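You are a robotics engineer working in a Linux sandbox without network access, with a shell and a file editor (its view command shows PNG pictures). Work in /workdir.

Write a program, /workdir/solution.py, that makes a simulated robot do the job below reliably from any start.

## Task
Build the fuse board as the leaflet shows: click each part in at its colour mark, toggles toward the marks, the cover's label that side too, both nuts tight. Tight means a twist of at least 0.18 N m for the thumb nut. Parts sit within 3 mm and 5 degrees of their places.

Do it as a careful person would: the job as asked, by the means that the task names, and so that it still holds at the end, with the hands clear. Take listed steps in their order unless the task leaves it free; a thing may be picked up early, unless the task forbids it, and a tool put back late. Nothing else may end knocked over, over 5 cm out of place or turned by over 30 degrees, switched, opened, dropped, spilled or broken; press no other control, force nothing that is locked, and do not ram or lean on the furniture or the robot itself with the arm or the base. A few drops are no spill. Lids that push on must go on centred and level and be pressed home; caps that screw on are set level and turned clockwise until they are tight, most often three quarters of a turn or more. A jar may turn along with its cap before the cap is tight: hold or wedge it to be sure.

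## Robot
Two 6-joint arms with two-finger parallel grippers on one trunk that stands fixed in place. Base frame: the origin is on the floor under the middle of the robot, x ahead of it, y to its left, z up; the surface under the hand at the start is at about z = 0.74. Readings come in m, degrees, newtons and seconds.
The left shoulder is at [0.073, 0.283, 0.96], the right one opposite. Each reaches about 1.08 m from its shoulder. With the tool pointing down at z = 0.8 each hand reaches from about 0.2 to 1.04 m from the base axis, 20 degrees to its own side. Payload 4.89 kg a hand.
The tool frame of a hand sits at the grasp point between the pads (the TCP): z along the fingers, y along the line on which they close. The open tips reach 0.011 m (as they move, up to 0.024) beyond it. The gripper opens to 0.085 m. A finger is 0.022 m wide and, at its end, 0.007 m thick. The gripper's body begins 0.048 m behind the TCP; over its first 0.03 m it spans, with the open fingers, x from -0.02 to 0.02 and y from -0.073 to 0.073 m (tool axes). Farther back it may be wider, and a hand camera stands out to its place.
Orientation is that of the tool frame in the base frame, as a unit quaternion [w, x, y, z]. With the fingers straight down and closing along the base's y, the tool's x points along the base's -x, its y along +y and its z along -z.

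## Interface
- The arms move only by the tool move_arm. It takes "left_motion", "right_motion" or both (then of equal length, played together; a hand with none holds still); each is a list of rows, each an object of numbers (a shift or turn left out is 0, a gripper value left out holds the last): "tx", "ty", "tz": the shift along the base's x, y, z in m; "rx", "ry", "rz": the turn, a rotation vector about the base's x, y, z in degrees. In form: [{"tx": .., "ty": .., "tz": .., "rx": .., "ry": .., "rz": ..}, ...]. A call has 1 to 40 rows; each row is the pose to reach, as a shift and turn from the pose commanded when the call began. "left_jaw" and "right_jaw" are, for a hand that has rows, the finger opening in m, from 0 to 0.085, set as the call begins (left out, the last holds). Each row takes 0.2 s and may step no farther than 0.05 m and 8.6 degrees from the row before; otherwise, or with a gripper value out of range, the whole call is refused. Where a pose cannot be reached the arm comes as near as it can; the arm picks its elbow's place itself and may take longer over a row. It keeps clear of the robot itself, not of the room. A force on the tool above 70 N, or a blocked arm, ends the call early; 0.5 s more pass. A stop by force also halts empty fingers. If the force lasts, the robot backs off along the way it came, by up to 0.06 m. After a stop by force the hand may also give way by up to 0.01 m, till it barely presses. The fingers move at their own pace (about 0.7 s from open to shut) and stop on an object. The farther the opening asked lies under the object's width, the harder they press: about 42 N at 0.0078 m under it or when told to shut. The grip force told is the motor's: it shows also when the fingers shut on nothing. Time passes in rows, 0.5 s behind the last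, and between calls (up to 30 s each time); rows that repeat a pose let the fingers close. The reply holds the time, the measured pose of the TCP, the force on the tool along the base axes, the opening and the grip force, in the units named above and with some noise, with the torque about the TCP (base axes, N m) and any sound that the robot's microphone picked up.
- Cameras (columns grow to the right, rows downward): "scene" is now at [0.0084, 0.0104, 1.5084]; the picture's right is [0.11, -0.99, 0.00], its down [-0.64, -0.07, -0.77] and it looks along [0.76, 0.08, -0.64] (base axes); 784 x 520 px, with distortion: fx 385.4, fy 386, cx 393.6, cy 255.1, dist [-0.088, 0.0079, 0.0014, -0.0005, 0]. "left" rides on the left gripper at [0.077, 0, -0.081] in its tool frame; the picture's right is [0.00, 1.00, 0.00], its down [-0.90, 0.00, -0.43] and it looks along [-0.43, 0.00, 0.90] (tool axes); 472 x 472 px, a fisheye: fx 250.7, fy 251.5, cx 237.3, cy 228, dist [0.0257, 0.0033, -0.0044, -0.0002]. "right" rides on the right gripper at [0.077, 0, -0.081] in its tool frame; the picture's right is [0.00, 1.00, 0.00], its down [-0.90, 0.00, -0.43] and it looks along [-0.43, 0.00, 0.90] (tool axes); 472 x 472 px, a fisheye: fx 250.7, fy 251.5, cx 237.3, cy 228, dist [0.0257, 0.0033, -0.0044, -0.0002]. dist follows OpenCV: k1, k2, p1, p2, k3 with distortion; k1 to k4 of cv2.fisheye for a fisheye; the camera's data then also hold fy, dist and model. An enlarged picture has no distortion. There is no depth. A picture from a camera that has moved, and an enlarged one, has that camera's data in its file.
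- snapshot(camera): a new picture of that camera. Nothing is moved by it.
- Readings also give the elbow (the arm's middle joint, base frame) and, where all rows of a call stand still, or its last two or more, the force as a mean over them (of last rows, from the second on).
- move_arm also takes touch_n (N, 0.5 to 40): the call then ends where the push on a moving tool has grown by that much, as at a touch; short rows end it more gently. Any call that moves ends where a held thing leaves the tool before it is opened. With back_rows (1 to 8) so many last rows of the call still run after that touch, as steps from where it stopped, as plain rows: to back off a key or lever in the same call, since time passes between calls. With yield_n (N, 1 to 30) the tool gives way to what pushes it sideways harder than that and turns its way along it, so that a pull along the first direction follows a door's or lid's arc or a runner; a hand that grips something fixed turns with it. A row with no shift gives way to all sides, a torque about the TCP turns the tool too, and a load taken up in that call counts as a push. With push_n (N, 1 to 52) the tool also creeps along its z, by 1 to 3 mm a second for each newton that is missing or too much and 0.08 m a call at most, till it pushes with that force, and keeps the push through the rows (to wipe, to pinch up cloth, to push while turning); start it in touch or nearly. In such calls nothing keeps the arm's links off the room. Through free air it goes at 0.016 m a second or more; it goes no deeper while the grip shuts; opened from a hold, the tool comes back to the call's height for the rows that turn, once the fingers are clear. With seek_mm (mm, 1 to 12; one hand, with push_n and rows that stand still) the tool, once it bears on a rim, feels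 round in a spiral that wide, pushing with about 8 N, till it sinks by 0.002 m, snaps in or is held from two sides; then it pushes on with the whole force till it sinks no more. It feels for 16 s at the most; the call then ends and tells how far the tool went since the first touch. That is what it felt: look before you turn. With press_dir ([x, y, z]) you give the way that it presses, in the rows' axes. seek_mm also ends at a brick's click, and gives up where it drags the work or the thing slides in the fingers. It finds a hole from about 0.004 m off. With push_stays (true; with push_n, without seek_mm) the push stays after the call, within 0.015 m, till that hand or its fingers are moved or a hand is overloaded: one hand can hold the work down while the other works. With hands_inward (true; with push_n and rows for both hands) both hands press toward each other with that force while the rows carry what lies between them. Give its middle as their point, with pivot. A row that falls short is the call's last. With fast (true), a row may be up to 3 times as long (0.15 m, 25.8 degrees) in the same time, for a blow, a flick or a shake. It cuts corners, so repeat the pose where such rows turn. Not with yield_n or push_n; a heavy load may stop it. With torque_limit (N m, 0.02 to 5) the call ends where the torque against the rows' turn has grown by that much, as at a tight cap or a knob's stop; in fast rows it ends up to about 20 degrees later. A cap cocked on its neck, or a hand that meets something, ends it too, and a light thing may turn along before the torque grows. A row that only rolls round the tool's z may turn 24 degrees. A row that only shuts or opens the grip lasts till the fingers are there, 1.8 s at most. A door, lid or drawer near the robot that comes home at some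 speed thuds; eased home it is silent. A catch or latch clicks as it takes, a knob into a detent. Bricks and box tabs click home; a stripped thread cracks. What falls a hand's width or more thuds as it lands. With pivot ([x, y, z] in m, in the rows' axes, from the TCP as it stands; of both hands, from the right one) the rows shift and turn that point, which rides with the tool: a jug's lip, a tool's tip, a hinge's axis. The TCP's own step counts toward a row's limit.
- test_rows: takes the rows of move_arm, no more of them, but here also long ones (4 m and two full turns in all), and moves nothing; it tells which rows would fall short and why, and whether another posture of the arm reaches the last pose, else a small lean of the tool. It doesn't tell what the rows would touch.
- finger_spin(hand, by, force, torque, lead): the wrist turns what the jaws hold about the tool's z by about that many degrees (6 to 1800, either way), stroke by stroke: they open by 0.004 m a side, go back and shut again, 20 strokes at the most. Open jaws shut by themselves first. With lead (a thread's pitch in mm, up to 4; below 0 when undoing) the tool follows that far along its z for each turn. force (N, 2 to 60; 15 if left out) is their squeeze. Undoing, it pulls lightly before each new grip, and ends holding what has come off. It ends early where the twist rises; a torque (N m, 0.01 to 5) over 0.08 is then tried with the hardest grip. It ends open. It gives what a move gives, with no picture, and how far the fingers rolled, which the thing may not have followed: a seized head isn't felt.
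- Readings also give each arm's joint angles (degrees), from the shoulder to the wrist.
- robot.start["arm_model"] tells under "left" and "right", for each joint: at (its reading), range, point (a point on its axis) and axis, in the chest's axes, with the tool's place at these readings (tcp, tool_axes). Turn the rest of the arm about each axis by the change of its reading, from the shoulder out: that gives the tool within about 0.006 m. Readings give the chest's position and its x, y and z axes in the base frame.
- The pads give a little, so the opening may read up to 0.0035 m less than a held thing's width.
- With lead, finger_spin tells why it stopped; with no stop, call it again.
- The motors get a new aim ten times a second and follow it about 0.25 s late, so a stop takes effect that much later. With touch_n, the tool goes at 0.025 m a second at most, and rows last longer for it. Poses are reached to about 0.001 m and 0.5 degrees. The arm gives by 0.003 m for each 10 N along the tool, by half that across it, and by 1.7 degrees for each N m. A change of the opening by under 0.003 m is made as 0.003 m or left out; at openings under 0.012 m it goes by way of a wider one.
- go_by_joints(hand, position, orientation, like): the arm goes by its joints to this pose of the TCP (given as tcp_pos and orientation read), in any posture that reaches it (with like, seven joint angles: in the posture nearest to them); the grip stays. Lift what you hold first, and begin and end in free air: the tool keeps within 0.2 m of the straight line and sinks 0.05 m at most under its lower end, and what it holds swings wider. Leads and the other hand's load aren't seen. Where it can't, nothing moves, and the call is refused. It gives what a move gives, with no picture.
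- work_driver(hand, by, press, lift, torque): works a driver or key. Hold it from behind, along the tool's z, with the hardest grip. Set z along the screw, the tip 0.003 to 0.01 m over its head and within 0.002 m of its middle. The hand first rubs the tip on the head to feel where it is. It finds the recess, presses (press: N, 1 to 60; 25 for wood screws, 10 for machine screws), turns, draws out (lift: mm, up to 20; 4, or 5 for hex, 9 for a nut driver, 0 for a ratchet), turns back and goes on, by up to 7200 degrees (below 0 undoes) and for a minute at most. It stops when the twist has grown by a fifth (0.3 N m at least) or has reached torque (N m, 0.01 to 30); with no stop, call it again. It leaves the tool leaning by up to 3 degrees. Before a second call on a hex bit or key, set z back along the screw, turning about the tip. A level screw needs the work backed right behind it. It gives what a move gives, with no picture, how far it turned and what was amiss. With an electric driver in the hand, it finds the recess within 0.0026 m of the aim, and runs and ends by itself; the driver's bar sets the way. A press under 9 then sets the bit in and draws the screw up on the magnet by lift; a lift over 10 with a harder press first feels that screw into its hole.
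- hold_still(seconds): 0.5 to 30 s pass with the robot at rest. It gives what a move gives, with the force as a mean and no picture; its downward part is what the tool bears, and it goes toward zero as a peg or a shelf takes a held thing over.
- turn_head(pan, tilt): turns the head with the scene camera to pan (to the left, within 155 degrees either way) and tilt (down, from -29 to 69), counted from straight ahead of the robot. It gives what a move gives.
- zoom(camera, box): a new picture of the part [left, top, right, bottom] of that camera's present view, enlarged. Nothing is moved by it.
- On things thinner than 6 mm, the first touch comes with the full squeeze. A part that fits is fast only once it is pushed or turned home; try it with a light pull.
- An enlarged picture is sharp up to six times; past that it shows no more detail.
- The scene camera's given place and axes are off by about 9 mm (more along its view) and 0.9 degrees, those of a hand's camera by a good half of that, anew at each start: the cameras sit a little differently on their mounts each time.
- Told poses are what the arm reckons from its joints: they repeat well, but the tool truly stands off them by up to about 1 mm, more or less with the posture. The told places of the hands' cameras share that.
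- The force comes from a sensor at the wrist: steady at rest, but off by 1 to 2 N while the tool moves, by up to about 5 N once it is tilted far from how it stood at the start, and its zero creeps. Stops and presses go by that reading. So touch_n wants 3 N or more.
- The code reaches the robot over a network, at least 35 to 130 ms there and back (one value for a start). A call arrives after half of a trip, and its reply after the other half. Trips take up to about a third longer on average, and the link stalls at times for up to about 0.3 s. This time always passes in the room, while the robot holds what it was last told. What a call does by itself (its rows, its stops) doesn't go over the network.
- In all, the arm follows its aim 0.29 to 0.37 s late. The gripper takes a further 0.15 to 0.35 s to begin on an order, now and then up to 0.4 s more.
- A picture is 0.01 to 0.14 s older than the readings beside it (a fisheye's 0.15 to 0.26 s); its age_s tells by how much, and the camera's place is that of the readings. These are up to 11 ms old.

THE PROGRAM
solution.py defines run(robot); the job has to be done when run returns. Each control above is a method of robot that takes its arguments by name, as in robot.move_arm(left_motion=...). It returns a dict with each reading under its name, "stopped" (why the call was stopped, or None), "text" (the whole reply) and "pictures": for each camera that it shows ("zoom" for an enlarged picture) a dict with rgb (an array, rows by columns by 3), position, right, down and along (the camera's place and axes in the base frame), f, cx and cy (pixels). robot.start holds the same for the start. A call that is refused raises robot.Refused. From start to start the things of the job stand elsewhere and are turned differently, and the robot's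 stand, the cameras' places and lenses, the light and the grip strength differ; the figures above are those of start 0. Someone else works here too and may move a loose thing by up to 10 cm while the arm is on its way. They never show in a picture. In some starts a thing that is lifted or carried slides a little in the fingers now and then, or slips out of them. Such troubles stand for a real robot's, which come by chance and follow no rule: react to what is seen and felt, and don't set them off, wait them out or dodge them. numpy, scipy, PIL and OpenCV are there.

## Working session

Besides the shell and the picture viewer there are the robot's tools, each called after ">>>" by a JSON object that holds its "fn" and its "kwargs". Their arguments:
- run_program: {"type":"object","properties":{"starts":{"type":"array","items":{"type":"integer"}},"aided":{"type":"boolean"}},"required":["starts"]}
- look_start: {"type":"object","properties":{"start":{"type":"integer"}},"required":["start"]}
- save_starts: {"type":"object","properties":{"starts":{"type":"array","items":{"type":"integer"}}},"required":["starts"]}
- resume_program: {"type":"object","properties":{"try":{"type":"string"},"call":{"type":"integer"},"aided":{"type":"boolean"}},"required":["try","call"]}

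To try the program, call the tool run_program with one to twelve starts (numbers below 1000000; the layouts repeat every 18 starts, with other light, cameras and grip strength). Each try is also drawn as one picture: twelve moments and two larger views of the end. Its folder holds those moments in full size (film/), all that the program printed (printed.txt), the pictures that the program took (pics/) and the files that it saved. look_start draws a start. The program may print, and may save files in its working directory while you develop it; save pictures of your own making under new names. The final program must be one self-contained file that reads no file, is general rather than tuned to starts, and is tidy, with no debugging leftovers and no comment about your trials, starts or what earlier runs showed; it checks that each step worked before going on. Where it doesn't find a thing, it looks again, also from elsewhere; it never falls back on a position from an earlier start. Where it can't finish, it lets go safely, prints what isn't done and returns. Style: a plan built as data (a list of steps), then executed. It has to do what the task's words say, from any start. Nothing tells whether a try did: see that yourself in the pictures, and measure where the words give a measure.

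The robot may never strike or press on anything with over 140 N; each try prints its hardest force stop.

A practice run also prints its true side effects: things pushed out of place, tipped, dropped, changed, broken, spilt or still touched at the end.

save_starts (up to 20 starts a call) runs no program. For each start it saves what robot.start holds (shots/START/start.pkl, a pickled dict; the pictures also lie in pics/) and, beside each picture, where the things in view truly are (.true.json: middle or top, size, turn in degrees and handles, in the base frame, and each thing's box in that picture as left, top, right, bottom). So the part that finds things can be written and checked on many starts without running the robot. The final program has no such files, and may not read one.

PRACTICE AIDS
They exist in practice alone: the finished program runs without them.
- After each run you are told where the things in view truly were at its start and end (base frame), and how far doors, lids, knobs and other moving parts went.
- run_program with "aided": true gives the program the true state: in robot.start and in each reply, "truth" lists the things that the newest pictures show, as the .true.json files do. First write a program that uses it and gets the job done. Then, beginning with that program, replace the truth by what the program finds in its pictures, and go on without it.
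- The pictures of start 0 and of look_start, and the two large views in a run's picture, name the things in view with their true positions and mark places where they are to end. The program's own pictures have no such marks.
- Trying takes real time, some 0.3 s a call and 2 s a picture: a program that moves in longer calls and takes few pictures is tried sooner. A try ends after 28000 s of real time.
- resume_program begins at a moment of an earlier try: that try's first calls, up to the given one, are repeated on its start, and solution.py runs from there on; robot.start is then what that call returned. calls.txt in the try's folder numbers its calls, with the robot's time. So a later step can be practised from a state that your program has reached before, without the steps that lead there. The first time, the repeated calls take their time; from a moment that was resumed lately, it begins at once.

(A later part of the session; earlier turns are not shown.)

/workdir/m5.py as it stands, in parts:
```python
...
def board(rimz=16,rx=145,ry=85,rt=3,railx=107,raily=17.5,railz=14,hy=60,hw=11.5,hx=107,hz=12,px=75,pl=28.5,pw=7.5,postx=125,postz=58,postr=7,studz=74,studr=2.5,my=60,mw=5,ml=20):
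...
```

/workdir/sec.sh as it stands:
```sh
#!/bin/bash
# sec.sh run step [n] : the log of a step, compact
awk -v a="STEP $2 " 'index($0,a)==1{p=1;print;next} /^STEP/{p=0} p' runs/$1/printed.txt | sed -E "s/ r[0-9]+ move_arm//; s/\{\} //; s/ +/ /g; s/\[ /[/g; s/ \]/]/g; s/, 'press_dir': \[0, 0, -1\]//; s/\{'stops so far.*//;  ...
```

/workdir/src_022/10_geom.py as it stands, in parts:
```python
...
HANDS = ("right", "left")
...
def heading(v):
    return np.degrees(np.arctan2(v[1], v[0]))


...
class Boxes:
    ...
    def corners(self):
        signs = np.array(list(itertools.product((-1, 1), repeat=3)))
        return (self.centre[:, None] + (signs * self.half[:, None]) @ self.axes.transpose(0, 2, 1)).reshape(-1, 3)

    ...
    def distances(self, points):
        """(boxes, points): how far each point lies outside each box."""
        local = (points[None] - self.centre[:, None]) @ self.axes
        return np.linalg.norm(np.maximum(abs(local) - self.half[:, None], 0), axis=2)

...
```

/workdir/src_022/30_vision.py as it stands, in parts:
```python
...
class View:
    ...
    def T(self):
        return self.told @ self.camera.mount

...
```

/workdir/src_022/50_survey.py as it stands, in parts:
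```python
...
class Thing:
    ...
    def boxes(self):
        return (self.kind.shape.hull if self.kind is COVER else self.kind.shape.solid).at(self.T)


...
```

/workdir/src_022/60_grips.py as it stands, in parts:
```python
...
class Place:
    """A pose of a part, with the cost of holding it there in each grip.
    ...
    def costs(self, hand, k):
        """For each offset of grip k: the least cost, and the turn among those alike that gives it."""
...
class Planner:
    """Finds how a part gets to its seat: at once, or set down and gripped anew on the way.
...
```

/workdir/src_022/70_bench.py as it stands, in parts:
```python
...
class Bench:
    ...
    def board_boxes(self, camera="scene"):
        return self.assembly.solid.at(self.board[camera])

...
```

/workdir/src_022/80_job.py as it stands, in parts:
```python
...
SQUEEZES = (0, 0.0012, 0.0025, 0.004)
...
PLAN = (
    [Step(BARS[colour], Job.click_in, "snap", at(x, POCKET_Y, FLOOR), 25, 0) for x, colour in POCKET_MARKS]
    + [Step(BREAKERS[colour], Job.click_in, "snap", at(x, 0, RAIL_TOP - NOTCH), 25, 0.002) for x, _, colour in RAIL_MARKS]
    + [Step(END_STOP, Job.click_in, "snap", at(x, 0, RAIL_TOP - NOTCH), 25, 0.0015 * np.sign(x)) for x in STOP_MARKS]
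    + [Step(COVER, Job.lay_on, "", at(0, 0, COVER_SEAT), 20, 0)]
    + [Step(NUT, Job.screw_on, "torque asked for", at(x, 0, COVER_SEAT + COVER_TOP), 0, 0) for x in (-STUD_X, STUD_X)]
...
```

```bash
cd /workdir && ./sec.sh 022_start66 3 | grep -v "^ *#.*zoom" | sed -n 1,200p | grep -v "^ fit" | cut -c1-150 | awk 'NR<=70'
```

```text
STEP 3 main switch
PLAN main switch 2.0s right cost3.6 w45 lean 50->40 tcp[7.3 0. 68.5] from [0.927 -0.441] to [0.672 -0.115] up[0 0 1]
 #313 t444.1 right n18 {right_jaw: 0.0559} p[0.9154 -0.3737 0.8544] F[-0.5 -0.5 0.4] o0.0557 
 #315 t447.5 right n3 {touch_n: 5} p[0.9155 -0.3737 0.7951] F[-0.2 -0.6 0.8] o0.0557 
 #316 t449.6 right n2 {touch_n: 5} p[0.9149 -0.373 0.7653] F[-0.4 -0.8 0.9] o0.0557 
 #317 t451.1 right n1 {right_jaw: 0.0329} p[0.9148 -0.373 0.7655] F[0.2 -0.6 0.4] o0.0451 
 #318 t452.7 right n4 p[0.9148 -0.3733 0.8595] F[-0.4 -0.9 -1.5] o0.0451 
 #319 t457.4 right n20 p[0.6651 -0.1151 0.9045] F[0.9 -1.8 -2.8] o0.0449 
 #321 t462.2 right n4 {touch_n: 5} p[0.6649 -0.1158 0.8155] F[0.8 -1.2 -2.3] o0.0449 
 #322 t464.4 right n7 {touch_n: 3} p[0.6651 -0.1148 0.8115] F[0.6 -0.8 -0.8] o0.0449 TOUCH@7
 #323 t465.9 right n1 {right_jaw: 0.0561} p[0.6651 -0.1149 0.8115] F[0.6 -1.3 -0.4] o0.0561 
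 #324 t467.0 right n2 p[0.6652 -0.115 0.857] F[0.9 -1.2 -1.] o0.0563 
PLAN main switch 0.0s right cost0.4 w45 lean 0->0 tcp[0. 0. 67.] from [0.672 -0.115] to [0.82 0.022] up[0 0 1] F
 #325 t469.6 right n9 {right_jaw: 0.0559} p[0.6726 -0.1157 0.8575] F[0.2 -0.5 -0.2] o0.0563 
 #327 t471.4 right n2 {touch_n: 5} p[0.6714 -0.1145 0.8373] F[-0.1 -0.2 0.1] o0.0561 
 #328 t473.5 right n2 {touch_n: 5} p[0.6717 -0.1155 0.8075] F[0.3 -0.5 0.4] o0.0561 
 #329 t474.8 right n1 {right_jaw: 0.0329} p[0.6715 -0.1156 0.8068] F[0.2 -0.4 0.2] o0.0451 
 #330 t476.4 right n4 p[0.6716 -0.1154 0.902] F[0. -0.3 -2.3] o0.0451 
 #331 t479.7 right n15 p[0.8194 0.0188 0.9011] F[-0.4 -0.5 -0.5] o0.0332 stopped in row 15 (right hand): the held thing left the tool; the commanded p
main switch: the right hand did not arrive (stopped in row 15 (right hand): the held thing left the tool; the commanded pose is now the measured one)
 #332 t481.2 right n1 {right_jaw: 0.0561} p[0.8192 0.0187 0.9015] F[-0.2 -0.7 -0.5] o0.0561 
 #333 t484.9 right n15 p[0.8167 -0.048 1.0395] F[0.2 -0.5 -0.3] o0.0561 
HUNT #392 main switch at [0.827 0.028 0.765] views4 guesses0.83 4.9s FOUND main sw [1 1 -1][0 0 1][0. 0.04 1.]
 survey #339-392 missing [] askew [main switch]
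PLAN main switch 0.2s right cost0.8 w45 lean 2->0 tcp[0. 0. 67.] from [0.822 0.021] to [0.672 -0.115] up[0 0 1]
 #393 t555.0 left n19 p[0.4498 0.3599 1.2706] F[0.5 0. 0.5] o0.0675 
 #394 t559.4 right n18 {right_jaw: 0.0559} p[0.8172 0.0211 0.866] F[-0.5 -0.4 -0.6] o0.0561 
 #396 t561.2 right n2 {touch_n: 5} p[0.8172 0.0201 0.8474] F[-0.2 -0.5 0.1] o0.0561 
 #397 t563.3 right n2 {touch_n: 5} p[0.818 0.0198 0.8166] F[-0.5 -0.3 0.] o0.0561 
 #398 t564.8 right n1 {right_jaw: 0.0329} p[0.8181 0.0198 0.8169] F[1.3 -0.4 0.1] o0.0449 
 #399 t565.9 right n9 {touch_n: 6} p[0.8178 0.0199 0.8167] F[-0.9 -0.5 -0.2] o0.0449 TOUCH@3
 #400 t567.6 right n1 {right_jaw: 0.0559} p[0.8179 0.0199 0.8167] F[-0.6 -0.5 -0.6] o0.0563 
 #401 t568.8 right n2 p[0.8181 0.02 0.856] F[-0.2 -0.7 -0.2] o0.0563 
main switch: it does not come free
 #402 t572.7 right n16 p[0.8173 -0.0487 1.0397] F[-0.6 -0.6 -0.7] o0.0563 
HUNT #461 main switch at [0.827 0.027 0.765] views4 guesses0.83 5.2s FOUND main sw [1 1 -1][0 0 1][0. 0.04 1.]
 survey #408-461 missing [] askew [main switch]
PLAN main switch 0.2s left cost0.9 w45 lean 2->0 tcp[0. 0. 67.] from [0.821 0.021] to [0.672 -0.115] up[0 0 1]
 #462 t643.5 left n21 {left_jaw: 0.0559} p[0.8086 0.0283 0.8819] F[-0.1 -0.1 0.4] o0.0557 
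 #463 t646.9 left n13 {left_jaw: 0.0559} p[0.8172 0.0213 0.8661] F[0.6 0. 0.6] o0.0557 
 #465 t648.7 left n2 {touch_n: 5} p[0.8175 0.0211 0.8455] F[-0.4 -0.1 0.9] o0.0557 
 #466 t650.8 left n2 {touch_n: 5} p[0.8184 0.0214 0.816] F[-0.2 -0.3 1.] o0.0557 
 #467 t652.3 left n1 {left_jaw: 0.0329} p[0.8186 0.0213 0.8164] F[-0.6 0. 3.6] o0.0449 
 #468 t653.4 left n9 {touch_n: 6} p[0.8181 0.0218 0.8163] F[-3.3 1.7 0.6] o0.0449 TOUCH@3
 #469 t655.1 left n1 {left_jaw: 0.0559} p[0.8181 0.0217 0.8163] F[0.2 -0.3 0.3] o0.0563 
 #470 t656.3 left n2 p[0.819 0.021 0.8552] F[-0.2 -0.2 0.5] o0.0563 
main switch: it does not come free
 #471 t659.8 left n14 p[0.4499 0.3603 1.2703] F[0.5 0.1 0.8] o0.0563 
 #472 t663.5 right n15 p[0.8169 -0.0487 1.0401] F[-0.8 -0.6 -0.5] o0.0563 
HUNT #530 main switch at [0.826 0.028 0.765] views4 guesses0.81 4.1s FOUND main sw [1 1 -1][0 0 1][-0. 0.03 1.]
 survey #478-530 missing [] askew [main switch]
PLAN main switch 0.3s left cost0.9 w45 lean 2->0 tcp[0. 0. 67.] from [0.821 0.022] to [0.672 -0.115] up[0 0 1]
 #531 t729.1 left n12 {left_jaw: 0.0559} p[0.8168 0.0219 0.866] F[0.1 0.3 0.3] o0.0563 
 #533 t731.0 left n2 {touch_n: 5} p[0.8175 0.0219 0.8455] F[0. -0.2 0.6] o0.0563 
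 #534 t733.1 left n2 {touch_n: 5} p[0.8186 0.0219 0.8155] F[-0.2 -0.2 0.9] o0.0563 
 #535 t734.6 left n1 {left_jaw: 0.0329} p[0.8183 0.0219 0.8155] F[-1.9 0.3 3.4] o0.0449 
 #536 t735.8 left n9 {touch_n: 6} p[0.8178 0.0224 0.8157] F[-0.7 1.6 1.] o0.0449 TOUCH@3
 #537 t737.1 left n1 {left_jaw: 0.0559} p[0.8187 0.0215 0.8162] F[-0.1 -0.2 0.9] o0.0563 
 #538 t738.2 left n2 p[0.8184 0.0218 0.8547] F[0. 0. 0.8] o0.0563 
main switch: it does not come free
 #539 t741.7 left n14 p[0.4496 0.3598 1.27] F[0.2 0.2 0.2] o0.0563 
 #540 t745.5 right n15 p[0.8171 -0.0478 1.0397] F[-0.8 -0.2 -0.2] o0.0563 
HUNT #598 main switch at [0.826 0.029 0.765] views4 guesses0.84 5.6s FOUND main sw [1 1 0][0 0 1][-0. 0.03 1.]
 survey #546-598 missing [] askew [main switch]
CKPT 598 done 3 rss 343
```

```bash
cd /workdir && awk '/^STEP 3 /{p=1} /^STEP 4 /{p=0} p' runs/022_start66/printed.txt | grep -n -i "snap\|heard" | cut -c1-330; ls runs/022_start66 | grep -v "^f0\|^f1\|^ck\|^h" ; grep -n "" runs/022_start66/calls.txt | sed -n 328,334p | cut -c1-250
```

```text
67:  #536 t735.8 r1079 move_arm left n9 {'touch_n': 6} p[0.8178 0.0224 0.8157] F[-0.7  1.6  1. ] M[0.04 0.05 0.  ] o0.0449 stopped in row 3 (left hand): the force on the tool changed by as much as was asked; the commanded pose now lies on the row's line, as far along as the tool got {'heard': 'snap'}
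calls.txt
film
film.png
g0910.pkl
g0994.pkl
g1077.pkl
g1160.pkl
pics
printed.txt
solution.py
w1763.pkl
328:328 473.5 s move_arm
329:329 474.8 s move_arm
330:330 476.4 s move_arm
331:331 479.7 s move_arm
332:332 481.2 s move_arm
333:333 484.9 s move_arm
334:334 485.0 s zoom
```

```bash
cd /workdir && ./sec.sh 022_start71 14 | grep -v "^ fit" | cut -c1-190 | awk 'NR<=90' | tail -75
```

```text
STEP 14 thumb nut
PLAN thumb nut 0.2s right cost1.2 w25 lean 0->0 tcp[0. 0. 27.4] from [0.592 0.022] to [0.721 0.078] up[0 0 1] F
 #790 t1204.6 left n14 p[0.4499 0.3603 1.2692] F[-0.5 -0.9 -0.9] o0.0851 
 #791 t1208.5 right n16 {right_jaw: 0.036} p[0.5916 0.0217 0.8522] F[-0.1 0.1 0.4] o0.0357 
 #793 t1211.8 right n3 {touch_n: 5} p[0.5923 0.0219 0.7968] F[0.5 0.6 0.1] o0.0357 
 #794 t1213.9 right n2 {touch_n: 5} p[0.5927 0.022 0.7663] F[0.2 1.1 0.2] o0.0357 
 #795 t1215.4 right n1 {right_jaw: 0.013} p[0.5927 0.022 0.7665] F[0.5 0.8 0.6] o0.0258 
 #796 t1216.9 right n4 p[0.5926 0.0218 0.8621] F[0.4 0.6 0.1] o0.0258 
 #797 t1221.2 right n18 p[0.7229 0.0766 0.8609] F[0. 0.7 -0.5] o0.0258 
 #798 t1222.7 right n4 {right_jaw: 0.0378} p[0.722 0.0774 0.8616] F[0.4 0.3 -0.2] o0.0376 
thumb nut: INJECTED drop at [-0.124 0.002]
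 #799 t1226.2 right n14 p[0.7183 -0.0489 1.0389] F[0.3 0.8 -0.1] o0.0376 
HUNT #857 thumb nut at [0.731 0.084 0.809] views4 guesses0.80 3.6s FOUND thumb n [1 -1 -2][0 0 1][0.01 -0. 1.]
 survey #805-857 missing [] askew [thumb nut]
PLAN thumb nut 0.5s right cost2.4 w25 lean 0->0 tcp[0. 0. 27.4] from [0.722 0.077] to [0.585 -0.049] up[0 0 1]
 #858 t1284.3 left n19 p[0.4495 0.3605 1.2692] F[-0.8 -0.3 -0.8] o0.0851 
 #859 t1288.4 right n17 {right_jaw: 0.036} p[0.7223 0.0758 0.8799] F[0.1 0.2 -0.2] o0.0376 
 #861 t1290.2 right n2 {touch_n: 5} p[0.7212 0.0775 0.8603] F[0.3 0.9 0.1] o0.0376 
 #862 t1292.3 right n2 {touch_n: 5} p[0.7223 0.0775 0.8305] F[0.6 0.4 0.2] o0.0376 
 #863 t1293.8 right n1 {right_jaw: 0.013} p[0.7212 0.0783 0.8304] F[-2.5 2.6 0.9] o0.0251 
 #864 t1295.0 right n9 {touch_n: 6} p[0.7213 0.078 0.8307] F[0.7 0.2 0.] o0.0251 TOUCH@3
 #865 t1296.3 right n1 {right_jaw: 0.0361} p[0.7224 0.0779 0.8308] F[0.4 0.7 0.1] o0.0361 
 #866 t1297.4 right n2 p[0.7215 0.0771 0.8567] F[0.2 0.7 -0.2] o0.0361 
thumb nut: it does not come free
 #867 t1300.5 right n12 p[0.719 -0.0486 1.0395] F[0.7 0.6 0.1] o0.0361 
HUNT #925 thumb nut at [0.727 0.079 0.809] views4 guesses0.82 4.0s FOUND thumb n [1 -2 -2][0 0 1][0.01 0. 1.]
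 survey #873-925 missing [] askew [thumb nut]
PLAN thumb nut 0.6s right cost2.4 w25 lean 0->0 tcp[0. 0. 27.4] from [0.723 0.076] to [0.585 -0.049] up[0 0 1]
 #926 t1359.0 left n19 p[0.4502 0.3596 1.2698] F[-0.9 -0.9 -0.1] o0.0851 
 #927 t1363.9 right n21 {right_jaw: 0.036} p[0.7222 0.0758 0.8796] F[0.3 0.6 0.2] o0.0361 
thumb nut: the thumb nut is not where it was
 #929 t1368.7 right n20 p[0.7191 -0.0482 1.0399] F[0.2 0.4 -0.1] o0.0361 
HUNT #987 thumb nut at [0.726 0.081 0.807] views4 guesses0.80 4.9s FOUND thumb n [1 -2 -2][0 0 1][0.01 0. 1.]
 survey #935-987 missing [] askew [thumb nut]
PLAN thumb nut 0.6s right cost2.4 w25 lean 0->0 tcp[0. 0. 27.4] from [0.723 0.076] to [0.585 -0.049] up[0 0 1]
 #988 t1428.2 left n19 p[0.4497 0.3603 1.2696] F[-0.6 -0.8 -0.2] o0.0851 
 #989 t1432.3 right n17 {right_jaw: 0.036} p[0.7222 0.0759 0.8797] F[0.2 0.3 0.3] o0.0361 
thumb nut: the thumb nut is not where it was
 #991 t1436.0 right n14 p[0.7194 -0.0487 1.0399] F[0.3 1.2 -0.3] o0.0361 
HUNT #1050 thumb nut at [0.731 0.088 0.803] views4 guesses0.81 4.3s FOUND thumb n [1 -2 -2][0 0 1][0.02 -0. 1.]
 survey #997-1050 missing [] askew [thumb nut]
PLAN thumb nut 0.7s right cost2.4 w25 lean 1->0 tcp[0. 0. 27.4] from [0.723 0.077] to [0.585 -0.049] up[0 0 1]
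 #1051 t1496.2 left n19 p[0.4496 0.3594 1.2698] F[-1.7 -0.4 -0.2] o0.0851 
 #1052 t1500.4 right n17 {right_jaw: 0.036} p[0.7229 0.0759 0.8792] F[-0.1 0.4 0.3] o0.0361 
 #1054 t1502.2 right n2 {touch_n: 5} p[0.7208 0.0767 0.8598] F[-0.3 0.5 0.1] o0.0361 
 #1055 t1503.3 right n2 {touch_n: 5} p[0.7215 0.0777 0.8587] F[-0.2 0.3 0.3] o0.0361 
 #1056 t1505.4 right n2 {touch_n: 5} p[0.7217 0.0779 0.8292] F[0. 0.4 0.1] o0.0361 
 #1057 t1506.7 right n1 {right_jaw: 0.013} p[0.7215 0.0779 0.8292] F[0.2 0. 0.4] o0.0251 
 #1058 t1509.2 right n9 {touch_n: 6} p[0.7213 0.0779 0.8592] F[0. 0.3 -0.6] o0.0251 
 #1059 t1512.3 right n12 p[0.5841 -0.0494 0.8619] F[-0.1 0.8 0.] o0.0247 
 #1061 t1517.2 right n5 {touch_n: 5} p[0.5834 -0.0493 0.768] F[-0.1 0.7 0.4] o0.0247 
 #1062 t1519.5 right n7 {touch_n: 3} p[0.5834 -0.0492 0.7641] F[0.1 1. 0.7] o0.0247 TOUCH@7
 #1063 t1520.8 right n1 {right_jaw: 0.0361} p[0.5834 -0.0492 0.7641] F[0.3 0.7 0.2] o0.0357 
 #1064 t1522.3 right n4 p[0.5832 -0.0491 0.8576] F[-0.1 0.3 -0.3] o0.0357 
PLAN thumb nut 0.2s right cost1.2 w25 lean 0->0 tcp[0. 0. 27.4] from [0.672 0.13] to [0.721 0.078] up[0 0 1] F
 #1065 t1526.8 right n18 {right_jaw: 0.036} p[0.6725 0.1296 0.8568] F[-0.3 0.5 0.] o0.0357 
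 #1067 t1530.2 right n3 {touch_n: 5} p[0.6709 0.1323 0.7967] F[0. 0.6 -0.1] o0.0357 
 #1068 t1532.3 right n2 {touch_n: 5} p[0.6709 0.1328 0.767] F[-0.2 0.5 0.2] o0.0357 
 #1069 t1533.8 right n1 {right_jaw: 0.013} p[0.6709 0.1328 0.767] F[-0.1 0.3 0.2] o0.0255 
 #1070 t1535.3 right n4 p[0.6706 0.1326 0.8618] F[-0.6 0.6 0.1] o0.0255 
 #1071 t1540.3 right n21 p[0.7135 0.0868 0.8616] F[-0.2 0.9 -0.5] o0.0255 
 #1072 t1542.4 right n7 p[0.7214 0.0786 0.8617] F[-0.3 0.7 -0.2] o0.0255 
 #1078 t1545.2 right n3 {touch_n: 5} p[0.7195 0.0786 0.8425] F[0. 0.4 0.3] o0.0255 
 #1080 t1546.6 right n3 p[0.7205 0.0784 0.8423] F[-0.3 0.8 0.2] o0.0255 
 #1081 t1549.1 right n16 {touch_n: 4} p[0.721 0.0783 0.8368] F[0.4 0.5 0.4] o0.0255 TOUCH@9
 #1082 t1552.3 right n9 {push_n: 6, seek_mm: 3} p[0.7206 0.0776 0.831] F[0.6 0.4 1.2] o0.0255 stopped in row 9 (right hand): it sank and bears again, or is held from two 
 #1083 t1615.6 r2463 finger_spin right n0 {hand: right, by: 1800, torque: 0.28, lead: 1.0} p[0.7206 0.0778 0.8296] F[-0.2 0.5 -0.2] o0.038 
 #1084 t1679.3 r2627 finger_spin right n0 {hand: right, by: 1800, torque: 0.28, lead: 1.0} p[0.7199 0.0786 0.827] F[-0.1 1.1 -0.1] o0.038 
 #1085 t1717.4 r2727 finger_spin right n0 {hand: right, by: 1800, torque: 0.28, lead: 1.0} p[0.7201 0.0785 0.826] F[0. 0.8 0.] o0.038 the twist at the wrist rose to the t
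 #1086 t1730.1 r2759 finger_spin right n0 {hand: right, by: 90, torque: 0.45, lead: 1.0} p[0.7204 0.0785 0.8262] F[0. 0.8 -0.2] o0.038 the twist at the wrist rose to the 
 #1087 t1731.2 right n2 p[0.7204 0.0785 0.8573] F[0.2 0.9 -0.6] o0.038 
CKPT 1088 done 14 rss 382
```

```bash
cd /workdir && cat > t22.py <<'E'
from dev import *
for n in (392,461,530,598,705):
    b,kind,place,views,truth=pickle.load(open(f'runs/022_start66/h{n:04}.pkl','rb'))
    for t in truth:
        if 'main' in t['name'] or 'board' in t['name']: print(n,{k:v for k,v in t.items() if k not in('box','size')})
    print(b.board['scene'][:3,3], heading(b.board['scene'][:,0]))
E
python3 t22.py | cut -c1-260; awk '/^STEP 3 /{p=1} /^STEP 4 /{p=0} p' runs/022_start66/printed.txt | grep "fit examine" | cut -c1-150
```

```text
392 {'name': 'fuse board cover', 'centre': [0.777, 0.282, 0.769], 'yaw': -93.0, 'tilt': 0, 'foot_top_z': [0.74, 0.799]}
392 {'name': 'main switch', 'centre': [0.82, 0.02, 0.785], 'yaw': -90.0, 'tilt': 2, 'foot_top_z': [0.749, 0.821]}
[ 0.8202 -0.0501  0.7401] -89.95761361557763
461 {'name': 'fuse board cover', 'centre': [0.777, 0.282, 0.769], 'yaw': -93.0, 'tilt': 0, 'foot_top_z': [0.74, 0.799]}
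461 {'name': 'main switch', 'centre': [0.819, 0.02, 0.785], 'yaw': -90.0, 'tilt': 2, 'foot_top_z': [0.748, 0.821]}
[ 0.8202 -0.0501  0.7401] -89.95761361557763
530 {'name': 'fuse board cover', 'centre': [0.777, 0.282, 0.769], 'yaw': -93.0, 'tilt': 0, 'foot_top_z': [0.74, 0.799]}
530 {'name': 'main switch', 'centre': [0.818, 0.021, 0.785], 'yaw': -90.0, 'tilt': 2, 'foot_top_z': [0.748, 0.821]}
[ 0.8202 -0.0501  0.7401] -89.95761361557763
598 {'name': 'fuse board cover', 'centre': [0.777, 0.282, 0.769], 'yaw': -93.0, 'tilt': 0, 'foot_top_z': [0.74, 0.799]}
598 {'name': 'main switch', 'centre': [0.818, 0.021, 0.784], 'yaw': -90.0, 'tilt': 1, 'foot_top_z': [0.748, 0.82]}
[ 0.8202 -0.0501  0.7401] -89.95761361557763
705 {'name': 'fuse board cover', 'centre': [0.777, 0.282, 0.769], 'yaw': -93.0, 'tilt': 0, 'foot_top_z': [0.74, 0.799]}
705 {'name': 'main switch', 'centre': [0.818, 0.022, 0.784], 'yaw': -90.0, 'tilt': 1, 'foot_top_z': [0.749, 0.82]}
[ 0.8192 -0.0485  0.7399] -89.78625785366305
   fit examine #395 d[ 1.08 -1.56  0.76 -0.13  0.35 -0.17] sup0.87 n271 col[0.91 1.  ] f402
   fit examine #395 d[-1.08  1.59  0.86  0.2  -0.3  -0.18] sup0.69 n269 col[0.53 1.  ] f402
   fit examine #464 d[-0.35 -0.35 -0.19 -0.21  0.34 -0.06] sup0.82 n271 col[0.9 1. ] f410
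   fit examine #464 d[ 0.4   0.36  0.08  0.27 -0.36 -0.15] sup0.61 n270 col[0.54 1.  ] f410
   fit examine #532 d[ 0.22 -0.35 -0.22 -0.33 -0.17 -0.04] sup0.87 n269 col[0.86 1.  ] f410
   fit examine #532 d[-0.28  0.35 -0.08  0.38  0.24  0.08] sup0.64 n271 col[0.48 1.  ] f410
```

```bash
cd /workdir && ./sec.sh 022_start62 0 | cut -c1-175 | sed -n 1,75p | grep -v "n[0-9]* {right_jaw\|n[0-9]* {left_jaw"; grep -l "does not click" runs/*/printed.txt
```

```text
STEP 0 neutral bar
PLAN neutral bar 2.0s left cost4.2 w56 lean 55->35 tcp[0. 15.6 24.5] from [0.575 0.143] to [0.634 0.071] up[0 0 1]
 #118 t105.5 left n3 {touch_n: 5} p[0.5927 0.1604 0.7922] F[1. -0.8 1.8] o0.0673 
 #119 t107.6 left n2 {touch_n: 5} p[0.5925 0.1608 0.7628] F[-0.2 -1.2 0.3] o0.0673 
 #121 t110.5 left n4 p[0.5923 0.1609 0.8589] F[1. -1.5 0.5] o0.0561 
 #122 t115.8 left n23 p[0.6336 0.0875 0.8587] F[0.5 -0.1 1.5] o0.0561 
 fit refine #123 d[0.78 -0.1 -2.22 -0.58 -0.15 -0.03] sup0.69 n137 col[0.92 0.99] f492
 #124 t120.5 left n4 {touch_n: 5} p[0.6332 0.0868 0.7712] F[0.8 -0.1 1.6] o0.0561 
 #125 t122.7 left n8 {touch_n: 3} p[0.6335 0.0865 0.7663] F[1.1 -0.6 1.2] o0.0561 TOUCH@8
 #127 t125.4 left n4 p[0.6331 0.0868 0.8556] F[1.2 -0.6 1.7] o0.0676 
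PLAN neutral bar 0.0s left cost0.9 w56 lean 0->0 tcp[0. 0. 27.8] from [0.634 0.071] to [0.833 0.077] up[0 0 1] F
 #130 t130.8 left n3 {touch_n: 5} p[0.6342 0.073 0.7973] F[0.3 0. 0.5] o0.0676 
 #131 t132.9 left n2 {touch_n: 5} p[0.6331 0.0728 0.7667] F[0. 0.5 0.] o0.0676 
 #133 t135.8 left n4 p[0.6329 0.0724 0.863] F[0.7 -0.1 -0.7] o0.0561 
 #134 t139.6 left n15 p[0.833 0.0775 0.8627] F[-0.3 -0.4 -0.1] o0.0561 
 fit refine #135 d[1.53 -1.62 -0.04 0.75 -0.04 -0.03] sup0.89 n151 col[0.88 0.98] f452
 fit examine_board #137 d[-0.42 -0.66 0.01 -0.01 0.02 -0.06] sup1.00 n504 col[0.89 0.99] f354
 #138 t144.3 left n4 {touch_n: 5} p[0.8313 0.0762 0.7796] F[-0.2 -0.1 0.5] o0.0561 
 fit refine #139 d[0.16 0.31 0.17 0.24 -0.03 -0.] sup0.91 n151 col[0.87 0.98] f456
 #140 t145.7 left n3 p[0.8314 0.0762 0.7795] F[0.3 -0.1 -0.3] o0.0561 
 #141 t147.4 left n5 p[0.8315 0.0763 0.7759] F[-0.2 0.5 -0.2] o0.0561 
 #142 t149.0 left n5 p[0.8315 0.0762 0.7721] F[0.1 0.2 2.3] o0.0561 
 #143 t150.7 left n5 p[0.8319 0.076 0.7719] F[-0.1 0.4 7.8] o0.0561 
 #144 t152.4 left n5 p[0.8314 0.0758 0.7714] F[-0.7 1.2 14.8] o0.0561 
 #145 t154.0 left n5 p[0.8314 0.0758 0.7714] F[-2.5 1.9 23.2] o0.0561 
 #146 t155.7 left n5 p[0.8314 0.0758 0.7714] F[-4.2 2.7 30.8] o0.0561 
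 #147 t157.3 left n5 p[0.8315 0.0758 0.7714] F[-6.3 3.5 38.3] o0.0561 
 #148 t159.0 left n5 p[0.8315 0.0758 0.7714] F[-8.3 4.4 45.4] o0.0561 
 #149 t160.7 left n5 p[0.8315 0.0758 0.7714] F[-10.2 5.1 52.7] o0.0561 
 #150 t163.1 left n9 {push_n: 2} p[0.831 0.0758 0.7716] F[0.4 -0.5 0.8] o0.0561 
 #151 t164.6 left n4 p[0.8306 0.0759 0.8622] F[0.3 0.5 -0.5] o0.0561 
 #152 t166.1 left n4 p[0.8316 0.0759 0.8631] F[0.2 0.3 -0.3] o0.0561 
 fit refine #153 d[0.13 -0.42 -0.56 0.22 -0.04 -0.02] sup0.91 n150 col[0.87 0.97] f453
 fit examine_board #155 d[-0.02 0.17 -0.19 0.04 -0.04 0.1] sup0.97 n501 col[0.89 0.98] f355
 #156 t170.8 left n4 {touch_n: 5} p[0.83 0.0763 0.7798] F[0. -0.6 0.] o0.0561 
 fit refine #157 d[-0.05 0.44 0.23 0.4 -0.03 -0.] sup0.83 n151 col[0.87 0.98] f456
 #158 t172.2 left n3 p[0.8309 0.0762 0.7796] F[-0.2 0.3 -0.6] o0.0561 
 #159 t173.8 left n5 p[0.831 0.0764 0.7761] F[0.5 0.3 -0.3] o0.0561 
 #160 t175.5 left n5 p[0.8312 0.0762 0.7726] F[0.1 0.4 3.5] o0.0561 
 #161 t177.2 left n5 p[0.8314 0.076 0.7723] F[-0.8 0.7 8.9] o0.0561 
 #162 t178.8 left n5 p[0.8308 0.0762 0.7716] F[-3.2 1.3 16.5] o0.0561 
 #163 t180.5 left n5 p[0.8308 0.0762 0.7716] F[-5.3 2.2 23.9] o0.0561 
 #164 t182.1 left n5 p[0.8308 0.0762 0.7716] F[-7.2 3.2 31.3] o0.0561 
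 #165 t183.8 left n5 p[0.8309 0.0762 0.7715] F[-9.5 3.9 38.7] o0.0561 
 #166 t185.4 left n5 p[0.8309 0.0762 0.7715] F[-11.4 4.8 45.6] o0.0561 
 #167 t187.1 left n5 p[0.8309 0.0762 0.7715] F[-13.7 5.6 53.2] o0.0561 
 #168 t189.6 left n9 {push_n: 2} p[0.8308 0.0762 0.7717] F[0.3 -0.6 1.3] o0.0561 
 #169 t191.0 left n4 p[0.8305 0.0764 0.8634] F[0.8 -0.1 -0.8] o0.0561 
neutral bar: it does not click
 #170 t195.1 left n16 p[0.6356 0.0684 0.8632] F[0.9 0.4 -0.4] o0.0561 
 fit refine #171 d[0.06 -0.31 -0.68 0.14 -0.05 -0.02] sup0.92 n154 col[0.85 0.99] f453
 #172 t199.9 left n4 {touch_n: 5} p[0.6361 0.0681 0.7726] F[-0.3 -0.1 -0.5] o0.0561 
 #173 t202.1 left n8 {touch_n: 3} p[0.6353 0.069 0.7677] F[-0.2 -0.2 1.2] o0.0561 TOUCH@8
 #175 t204.6 left n4 p[0.635 0.0689 0.8516] F[0.3 0. 0.1] o0.0676 
 #176 t208.1 left n14 p[0.4495 0.3598 1.2708] F[0.6 0. 0.7] o0.0676 
 #177 t211.8 right n15 p[0.7665 0.0013 1.0402] F[-0.4 -0.5 0.4] o0.0853 
 fit find_board_again #183 d[0.22 -0.1 0.13 -0.04 0.04 0.04] sup1.00 n528 col[0.92 1.] f671
 survey #183-219 missing [] askew []
PLAN neutral bar 0.1s right cost1.1 w56 lean 5->5 tcp[0. 1.7 29.3] from [0.635 0.072] to [0.832 0.077] up[0 0 1] F
 #222 t252.4 right n2 {touch_n: 5} p[0.6344 0.0696 0.8] F[-0.3 -0.5 0.6] o0.0673 
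 #223 t254.5 right n2 {touch_n: 5} p[0.6356 0.0693 0.7695] F[0.1 -0.3 0.2] o0.0673 
 #225 t257.2 right n4 p[0.6353 0.0694 0.8643] F[-0.1 -0.3 -0.6] o0.0561 
 #226 t260.9 right n15 p[0.8299 0.0771 0.865] F[-0.4 -0.4 -0.5] o0.0561 
 fit refine #227 d[-0.31 -0.75 -0.03 0.55 -0.07 -0.05] sup0.92 n156 col[0.86 1.] f484
 fit examine_board #229 d[-0. -0.13 0.2 -0.06 -0.01 0.07] sup0.99 n478 col[0.89 0.97] f373
 #230 t265.6 right n4 {touch_n: 5} p[0.8286 0.0769 0.7827] F[-0.1 0. 0.] o0.0561 
 fit refine #231 d[-0.1 0.44 0.17 0.64 -0.03 -0.03] sup0.92 n155 col[0.84 0.99] f487
runs/015_start33/printed.txt
runs/022_start62/printed.txt
```

```bash
cd /workdir && ./sec.sh 022_start62 0 | cut -c1-175 | sed -n 76,100p;  ./sec.sh 022_start62 1 | cut -c1-175 | tail -16; grep -n -B32 "does not click" runs/015_start33/printed.txt | sed -E "s/ r[0-9]+ move_arm//; s/ M\[[^]]*\]//; s/ +/ /g" | cut -c1-130 | tail -32
```

```text
 #232 t267.0 right n3 p[0.8286 0.0768 0.7824] F[0.1 0.1 0.] o0.0561 
 #233 t268.7 right n5 p[0.8288 0.077 0.7776] F[0.7 0.2 0.] o0.0561 
 #234 t270.3 right n5 p[0.829 0.0769 0.7752] F[0.6 0.4 2.3] o0.0561 
 #235 t272.0 right n5 p[0.8294 0.0772 0.7747] F[-0.2 0.2 9.2] o0.0561 
 #236 t273.6 right n5 p[0.8294 0.077 0.7738] F[0.4 -1.5 13.] o0.0561 {heard: snap}
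 #237 t276.1 right n9 {push_n: 2} p[0.8295 0.077 0.7738] F[4. 1.3 0.7] o0.0561 
 #238 t277.8 right n1 {right_jaw: 0.0671} p[0.8295 0.077 0.7737] F[-0.1 0.3 0.4] o0.0676 
 #239 t279.3 right n4 p[0.829 0.077 0.8522] F[-0.4 0. -0.3] o0.0676 
 fit inspect #240 d[-0.49 0.02 -0.87 -0.07 0.08 0.18] sup0.99 n140 col[0.9 0.9] f984
CKPT 240 done 0 rss 269
 #260 t322.8 right n4 p[0.6179 0.0098 0.8679] F[-0.3 -0.1 -0.6] o0.0561 
 #261 t326.4 right n15 p[0.8319 0.001 0.8689] F[-0.4 -0.8 -0.4] o0.0561 
 fit refine #262 d[-0.46 -0.89 -0.31 0.74 0.04 -0.01] sup0.94 n156 col[0.87 0.99] f503
 fit examine_board #264 d[0.33 0.09 0.14 0.01 -0.02 -0.04] sup0.97 n651 col[0.89 1.] f372
 #265 t331.1 right n4 {touch_n: 5} p[0.831 0.0011 0.7868] F[-0.5 -0.7 0.2] o0.0561 
 fit refine #266 d[0.02 0.36 0.3 0.45 0.02 0.] sup0.94 n156 col[0.85 0.99] f505
 #267 t332.5 right n3 p[0.8309 0.0003 0.7864] F[-0.4 -0.3 -0.3] o0.0561 
 #268 t334.2 right n5 p[0.8312 0.0004 0.7824] F[0.3 -0.2 -0.2] o0.0561 
 #269 t335.8 right n5 p[0.8314 0.0006 0.7793] F[0. -0.1 2.1] o0.0561 
 #270 t337.5 right n5 p[0.8317 0.0008 0.7788] F[-0.5 -0.4 8.6] o0.0561 
 #271 t339.2 right n5 p[0.8316 0.0011 0.7776] F[1.1 -0.6 13.4] o0.0561 {heard: snap}
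 #272 t341.6 right n9 {push_n: 2} p[0.8316 0.001 0.7776] F[3.7 0.6 0.7] o0.0561 
 #273 t342.9 right n1 {right_jaw: 0.0671} p[0.8304 0.001 0.7765] F[-0.5 0. 0.4] o0.0676 
 #274 t344.3 right n4 p[0.8308 0.0002 0.853] F[-0.1 -0.3 -0.4] o0.0676 
 fit inspect #275 d[0.16 -0.26 -0.41 0.27 -0.05 -0.03] sup0.94 n143 col[0.86 0.93] f1008
CKPT 275 done 1 rss 269
551- #857 t1222.8 right n16 {} p[ 0.6164 -0.1683 0.9003] F[ 0.2 -0.6 -2. ] o0.0447 
552- fit refine #858 d[-0.28 0.32 -0.65 -0.08 -0.5 -0.17] sup0.77 n203 col[0.7 0.87] f347
553- fit examine_board #860 d[ 0.74 0.64 0.13 0.07 -0.03 0.33] sup0.53 n656 col[0.74 0.69] f393
554- #861 t1227.3 right n4 {'touch_n': 5} p[ 0.617 -0.1702 0.8245] F[ 0.4 -0.1 -2.2] o0.0447 
555- fit refine #862 d[-0.06 0.14 0.24 0.04 0.23 -0.08] sup0.78 n202 col[0.7 0.86] f351
556- #863 t1228.8 right n3 {} p[ 0.6167 -0.1685 0.8236] F[ 0.5 0. -1.7] o0.0447 
557- #864 t1230.5 right n5 {} p[ 0.6169 -0.1684 0.8206] F[ 0. -0.1 -1. ] o0.0447 
558- #865 t1232.2 right n5 {} p[ 0.6168 -0.1683 0.8205] F[-2.7 -0.8 8.1] o0.0447 
559- #866 t1234.0 right n5 {} p[ 0.6167 -0.1682 0.8204] F[-5.2 -0.8 17.3] o0.0447 
560- #867 t1235.7 right n5 {} p[ 0.6166 -0.168 0.8203] F[-7.9 -1.7 26.7] o0.0447 
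561- #868 t1237.4 right n5 {} p[ 0.616 -0.1679 0.8196] F[-11.1 -0.6 35. ] o0.0447 
562- #869 t1239.2 right n5 {} p[ 0.6161 -0.1679 0.8195] F[-14.7 -1.5 43.2] o0.0452 
563- #870 t1240.9 right n5 {} p[ 0.6161 -0.1679 0.8193] F[-17.3 -2.7 52. ] o0.0447 
564- #871 t1242.6 right n5 {} p[ 0.6165 -0.1678 0.8191] F[-19.6 -3.5 60.7] o0.0447 
565- #872 t1245.2 right n9 {'push_n': 2, 'press_dir': [0, 0, -1]} p[ 0.6167 -0.1685 0.8195] F[-0.2 0.3 1.9] o0.0447 
566- #873 t1246.7 right n4 {} p[ 0.6164 -0.1688 0.8999] F[-0.2 -0.4 -2.8] o0.0447 
567- #874 t1248.2 right n4 {} p[ 0.6172 -0.1696 0.9017] F[ 0.2 0.2 -2.3] o0.0447 
568- fit refine #875 d[ 0.64 0.08 0.68 0.2 -0.83 -0. ] sup0.76 n202 col[0.7 0.86] f351
569- fit examine_board #877 d[-0.44 0.7 -0.06 -0.04 0.01 -0.01] sup0.50 n640 col[0.73 0.68] f394
570- #878 t1252.8 right n4 {'touch_n': 5} p[ 0.6174 -0.1702 0.8231] F[ 0.1 0. -1.7] o0.0447 
571- fit refine #879 d[-0.15 0.14 0.12 0.1 0.29 -0.07] sup0.79 n202 col[0.72 0.86] f347
572- #880 t1254.3 right n3 {} p[ 0.6173 -0.1678 0.8227] F[ 0. 0.2 -2.4] o0.0447 
573- #881 t1256.0 right n5 {} p[ 0.6172 -0.1679 0.82 ] F[-0.6 0.2 0.7] o0.0447 
574- #882 t1257.7 right n5 {} p[ 0.6171 -0.1679 0.8199] F[-2.4 0. 8.6] o0.0447 
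575- #883 t1259.5 right n5 {} p[ 0.617 -0.1677 0.8199] F[-4.9 -1. 17.7] o0.0447 
576- #884 t1261.2 right n5 {} p[ 0.6173 -0.1675 0.8199] F[-9.9 -1.6 27.4] o0.0447 
577- #885 t1263.0 right n5 {} p[ 0.617 -0.1675 0.8197] F[-10.4 -1.8 35.4] o0.0447 
578- #886 t1264.7 right n5 {} p[ 0.6172 -0.1675 0.8196] F[-13.2 -4.7 46.2] o0.0447 
579- #887 t1266.4 right n5 {} p[ 0.6174 -0.1674 0.8195] F[-15.9 -2.7 53.9] o0.0447 
580- #888 t1268.9 right n9 {'push_n': 2, 'press_dir': [0, 0, -1]} p[ 0.618 -0.1677 0.8195] F[ 1.5 -0.2 1.5] o0.0447 
581- #889 t1270.5 right n4 {} p[ 0.6174 -0.1676 0.8995] F[ 0.5 -0.4 -2.6] o0.0447 
582:green breaker: it does not click
```

```bash
cd /workdir && cat > t23.py <<'E'
from dev import *
job,kind=pickle.load(open('runs/022_start66/g0910.pkl','rb'))
b=job.bench
step=[s for s in PLAN if s.kind is kind][1]
for th in b.loose:
    if th.kind is kind:
        print(th.T.round(3), th.askew)
        print('leaflet',b.table.leaflet.centre,b.table.leaflet.axes.round(2),b.table.leaflet.half,'dist',b.table.leaflet.distances(th.boxes.corners()).min(), 'board',b.board_boxes().distances(th.boxes.corners()).min())
        print('table',b.table.T[:3,3],b.table.half, b.board['scene'][:3,3])
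        for sq in SQUEEZES:
            P=Planner(b,step,th,squeeze=sq); pl=Place(P,th.T)
            ok=[(h,k) for k in np.nonzero(pl.usable.any(1))[0] for h in HANDS if np.isfinite(pl.costs(h,k)[0]).any()]
            print(sq,len(ok),pl.usable.any(1).sum())
        room=b.table.room; b.table.room=room[:3]
        P=Planner(b,step,th,squeeze=0); pl=Place(P,th.T)
        ok=[(h,k,round(pl.lean[k,0])) for k in np.nonzero(pl.usable.any(1))[0] for h in HANDS if np.isfinite(pl.costs(h,k)[0]).any()]
        print('no leaflet',len(ok),ok[:30])
E
python3 t23.py; ls runs/022_start66/h0910.jpg; python3 - <<'E'
import cv2
a=cv2.imread('/workdir/runs/022_start66/h0910.jpg'); cv2.imwrite('/workdir/v/a.png',a)
E
```

```text
[[ 0.11  -0.86  -0.498  0.995]
 [-0.994 -0.093 -0.059 -0.057]
 [ 0.005  0.502 -0.865  0.808]
 [ 0.     0.     0.     1.   ]] True
leaflet [[ 1.1339 -0.0471  0.8475]] [[[ 0.88 -0.04  0.47]
  [ 0.04  1.    0.02]
  [-0.47  0.    0.88]]] [[0.047 0.209 0.15 ]] dist 0.016634952854264418 board 0.04186804257970007
table [ 0.9227 -0.042   0.7399] [0.3646 0.7056] [ 0.8192 -0.048   0.7397]
0 13 124
0.0012 13 124
0.0025 15 124
0.004 17 124
no leaflet 13 [('right', np.int64(171), 20), ('right', np.int64(173), 25), ('right', np.int64(175), 30), ('right', np.int64(177), 35), ('left', np.int64(178), 40), ('right', np.int64(179), 40), ('left', np.int64(179), 40), ('left', np.int64(180), 45), ('right', np.int64(181), 45), ('left', np.int64(181), 45), ('left', np.int64(182), 50), ('left', np.int64(184), 55), ('left', np.int64(186), 60)]
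runs/022_start66/h0910.jpg
```

View /workdir/v/a.png

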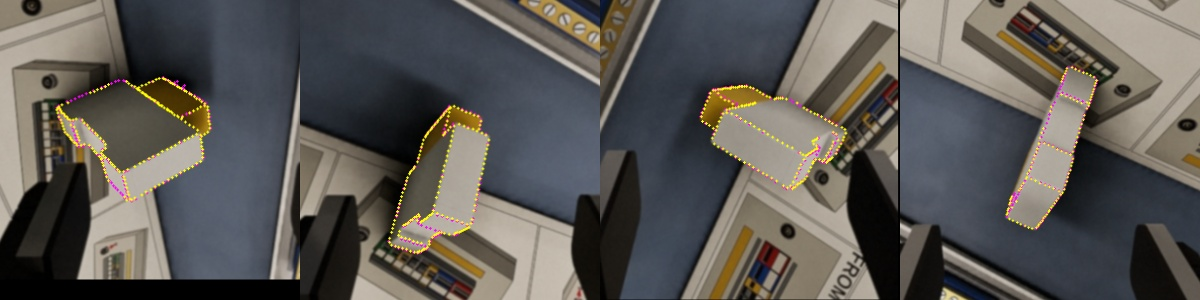

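```bash
cd /workdir && cat ed.py && python3 - <<'E'
from ed import *
import inspect
E
nproc; free -g | head -2
```

```text
def sub(f,a,b,n=1):
    f='/workdir/src/'+f; s=open(f).read(); assert s.count(a)>=1,(f,a); open(f,'w').write(s.replace(a,b) if n==0 else s.replace(a,b,n))
def cut(f,a,b,new):
    f='/workdir/src/'+f; s=open(f).read(); i=s.index(a); j=s.index(b,i) if b else len(s); open(f,'w').write(s[:i]+new+s[j:])
2
               total        used        free      shared  buff/cache   available
Mem:               3           0           3           0           0           3
```

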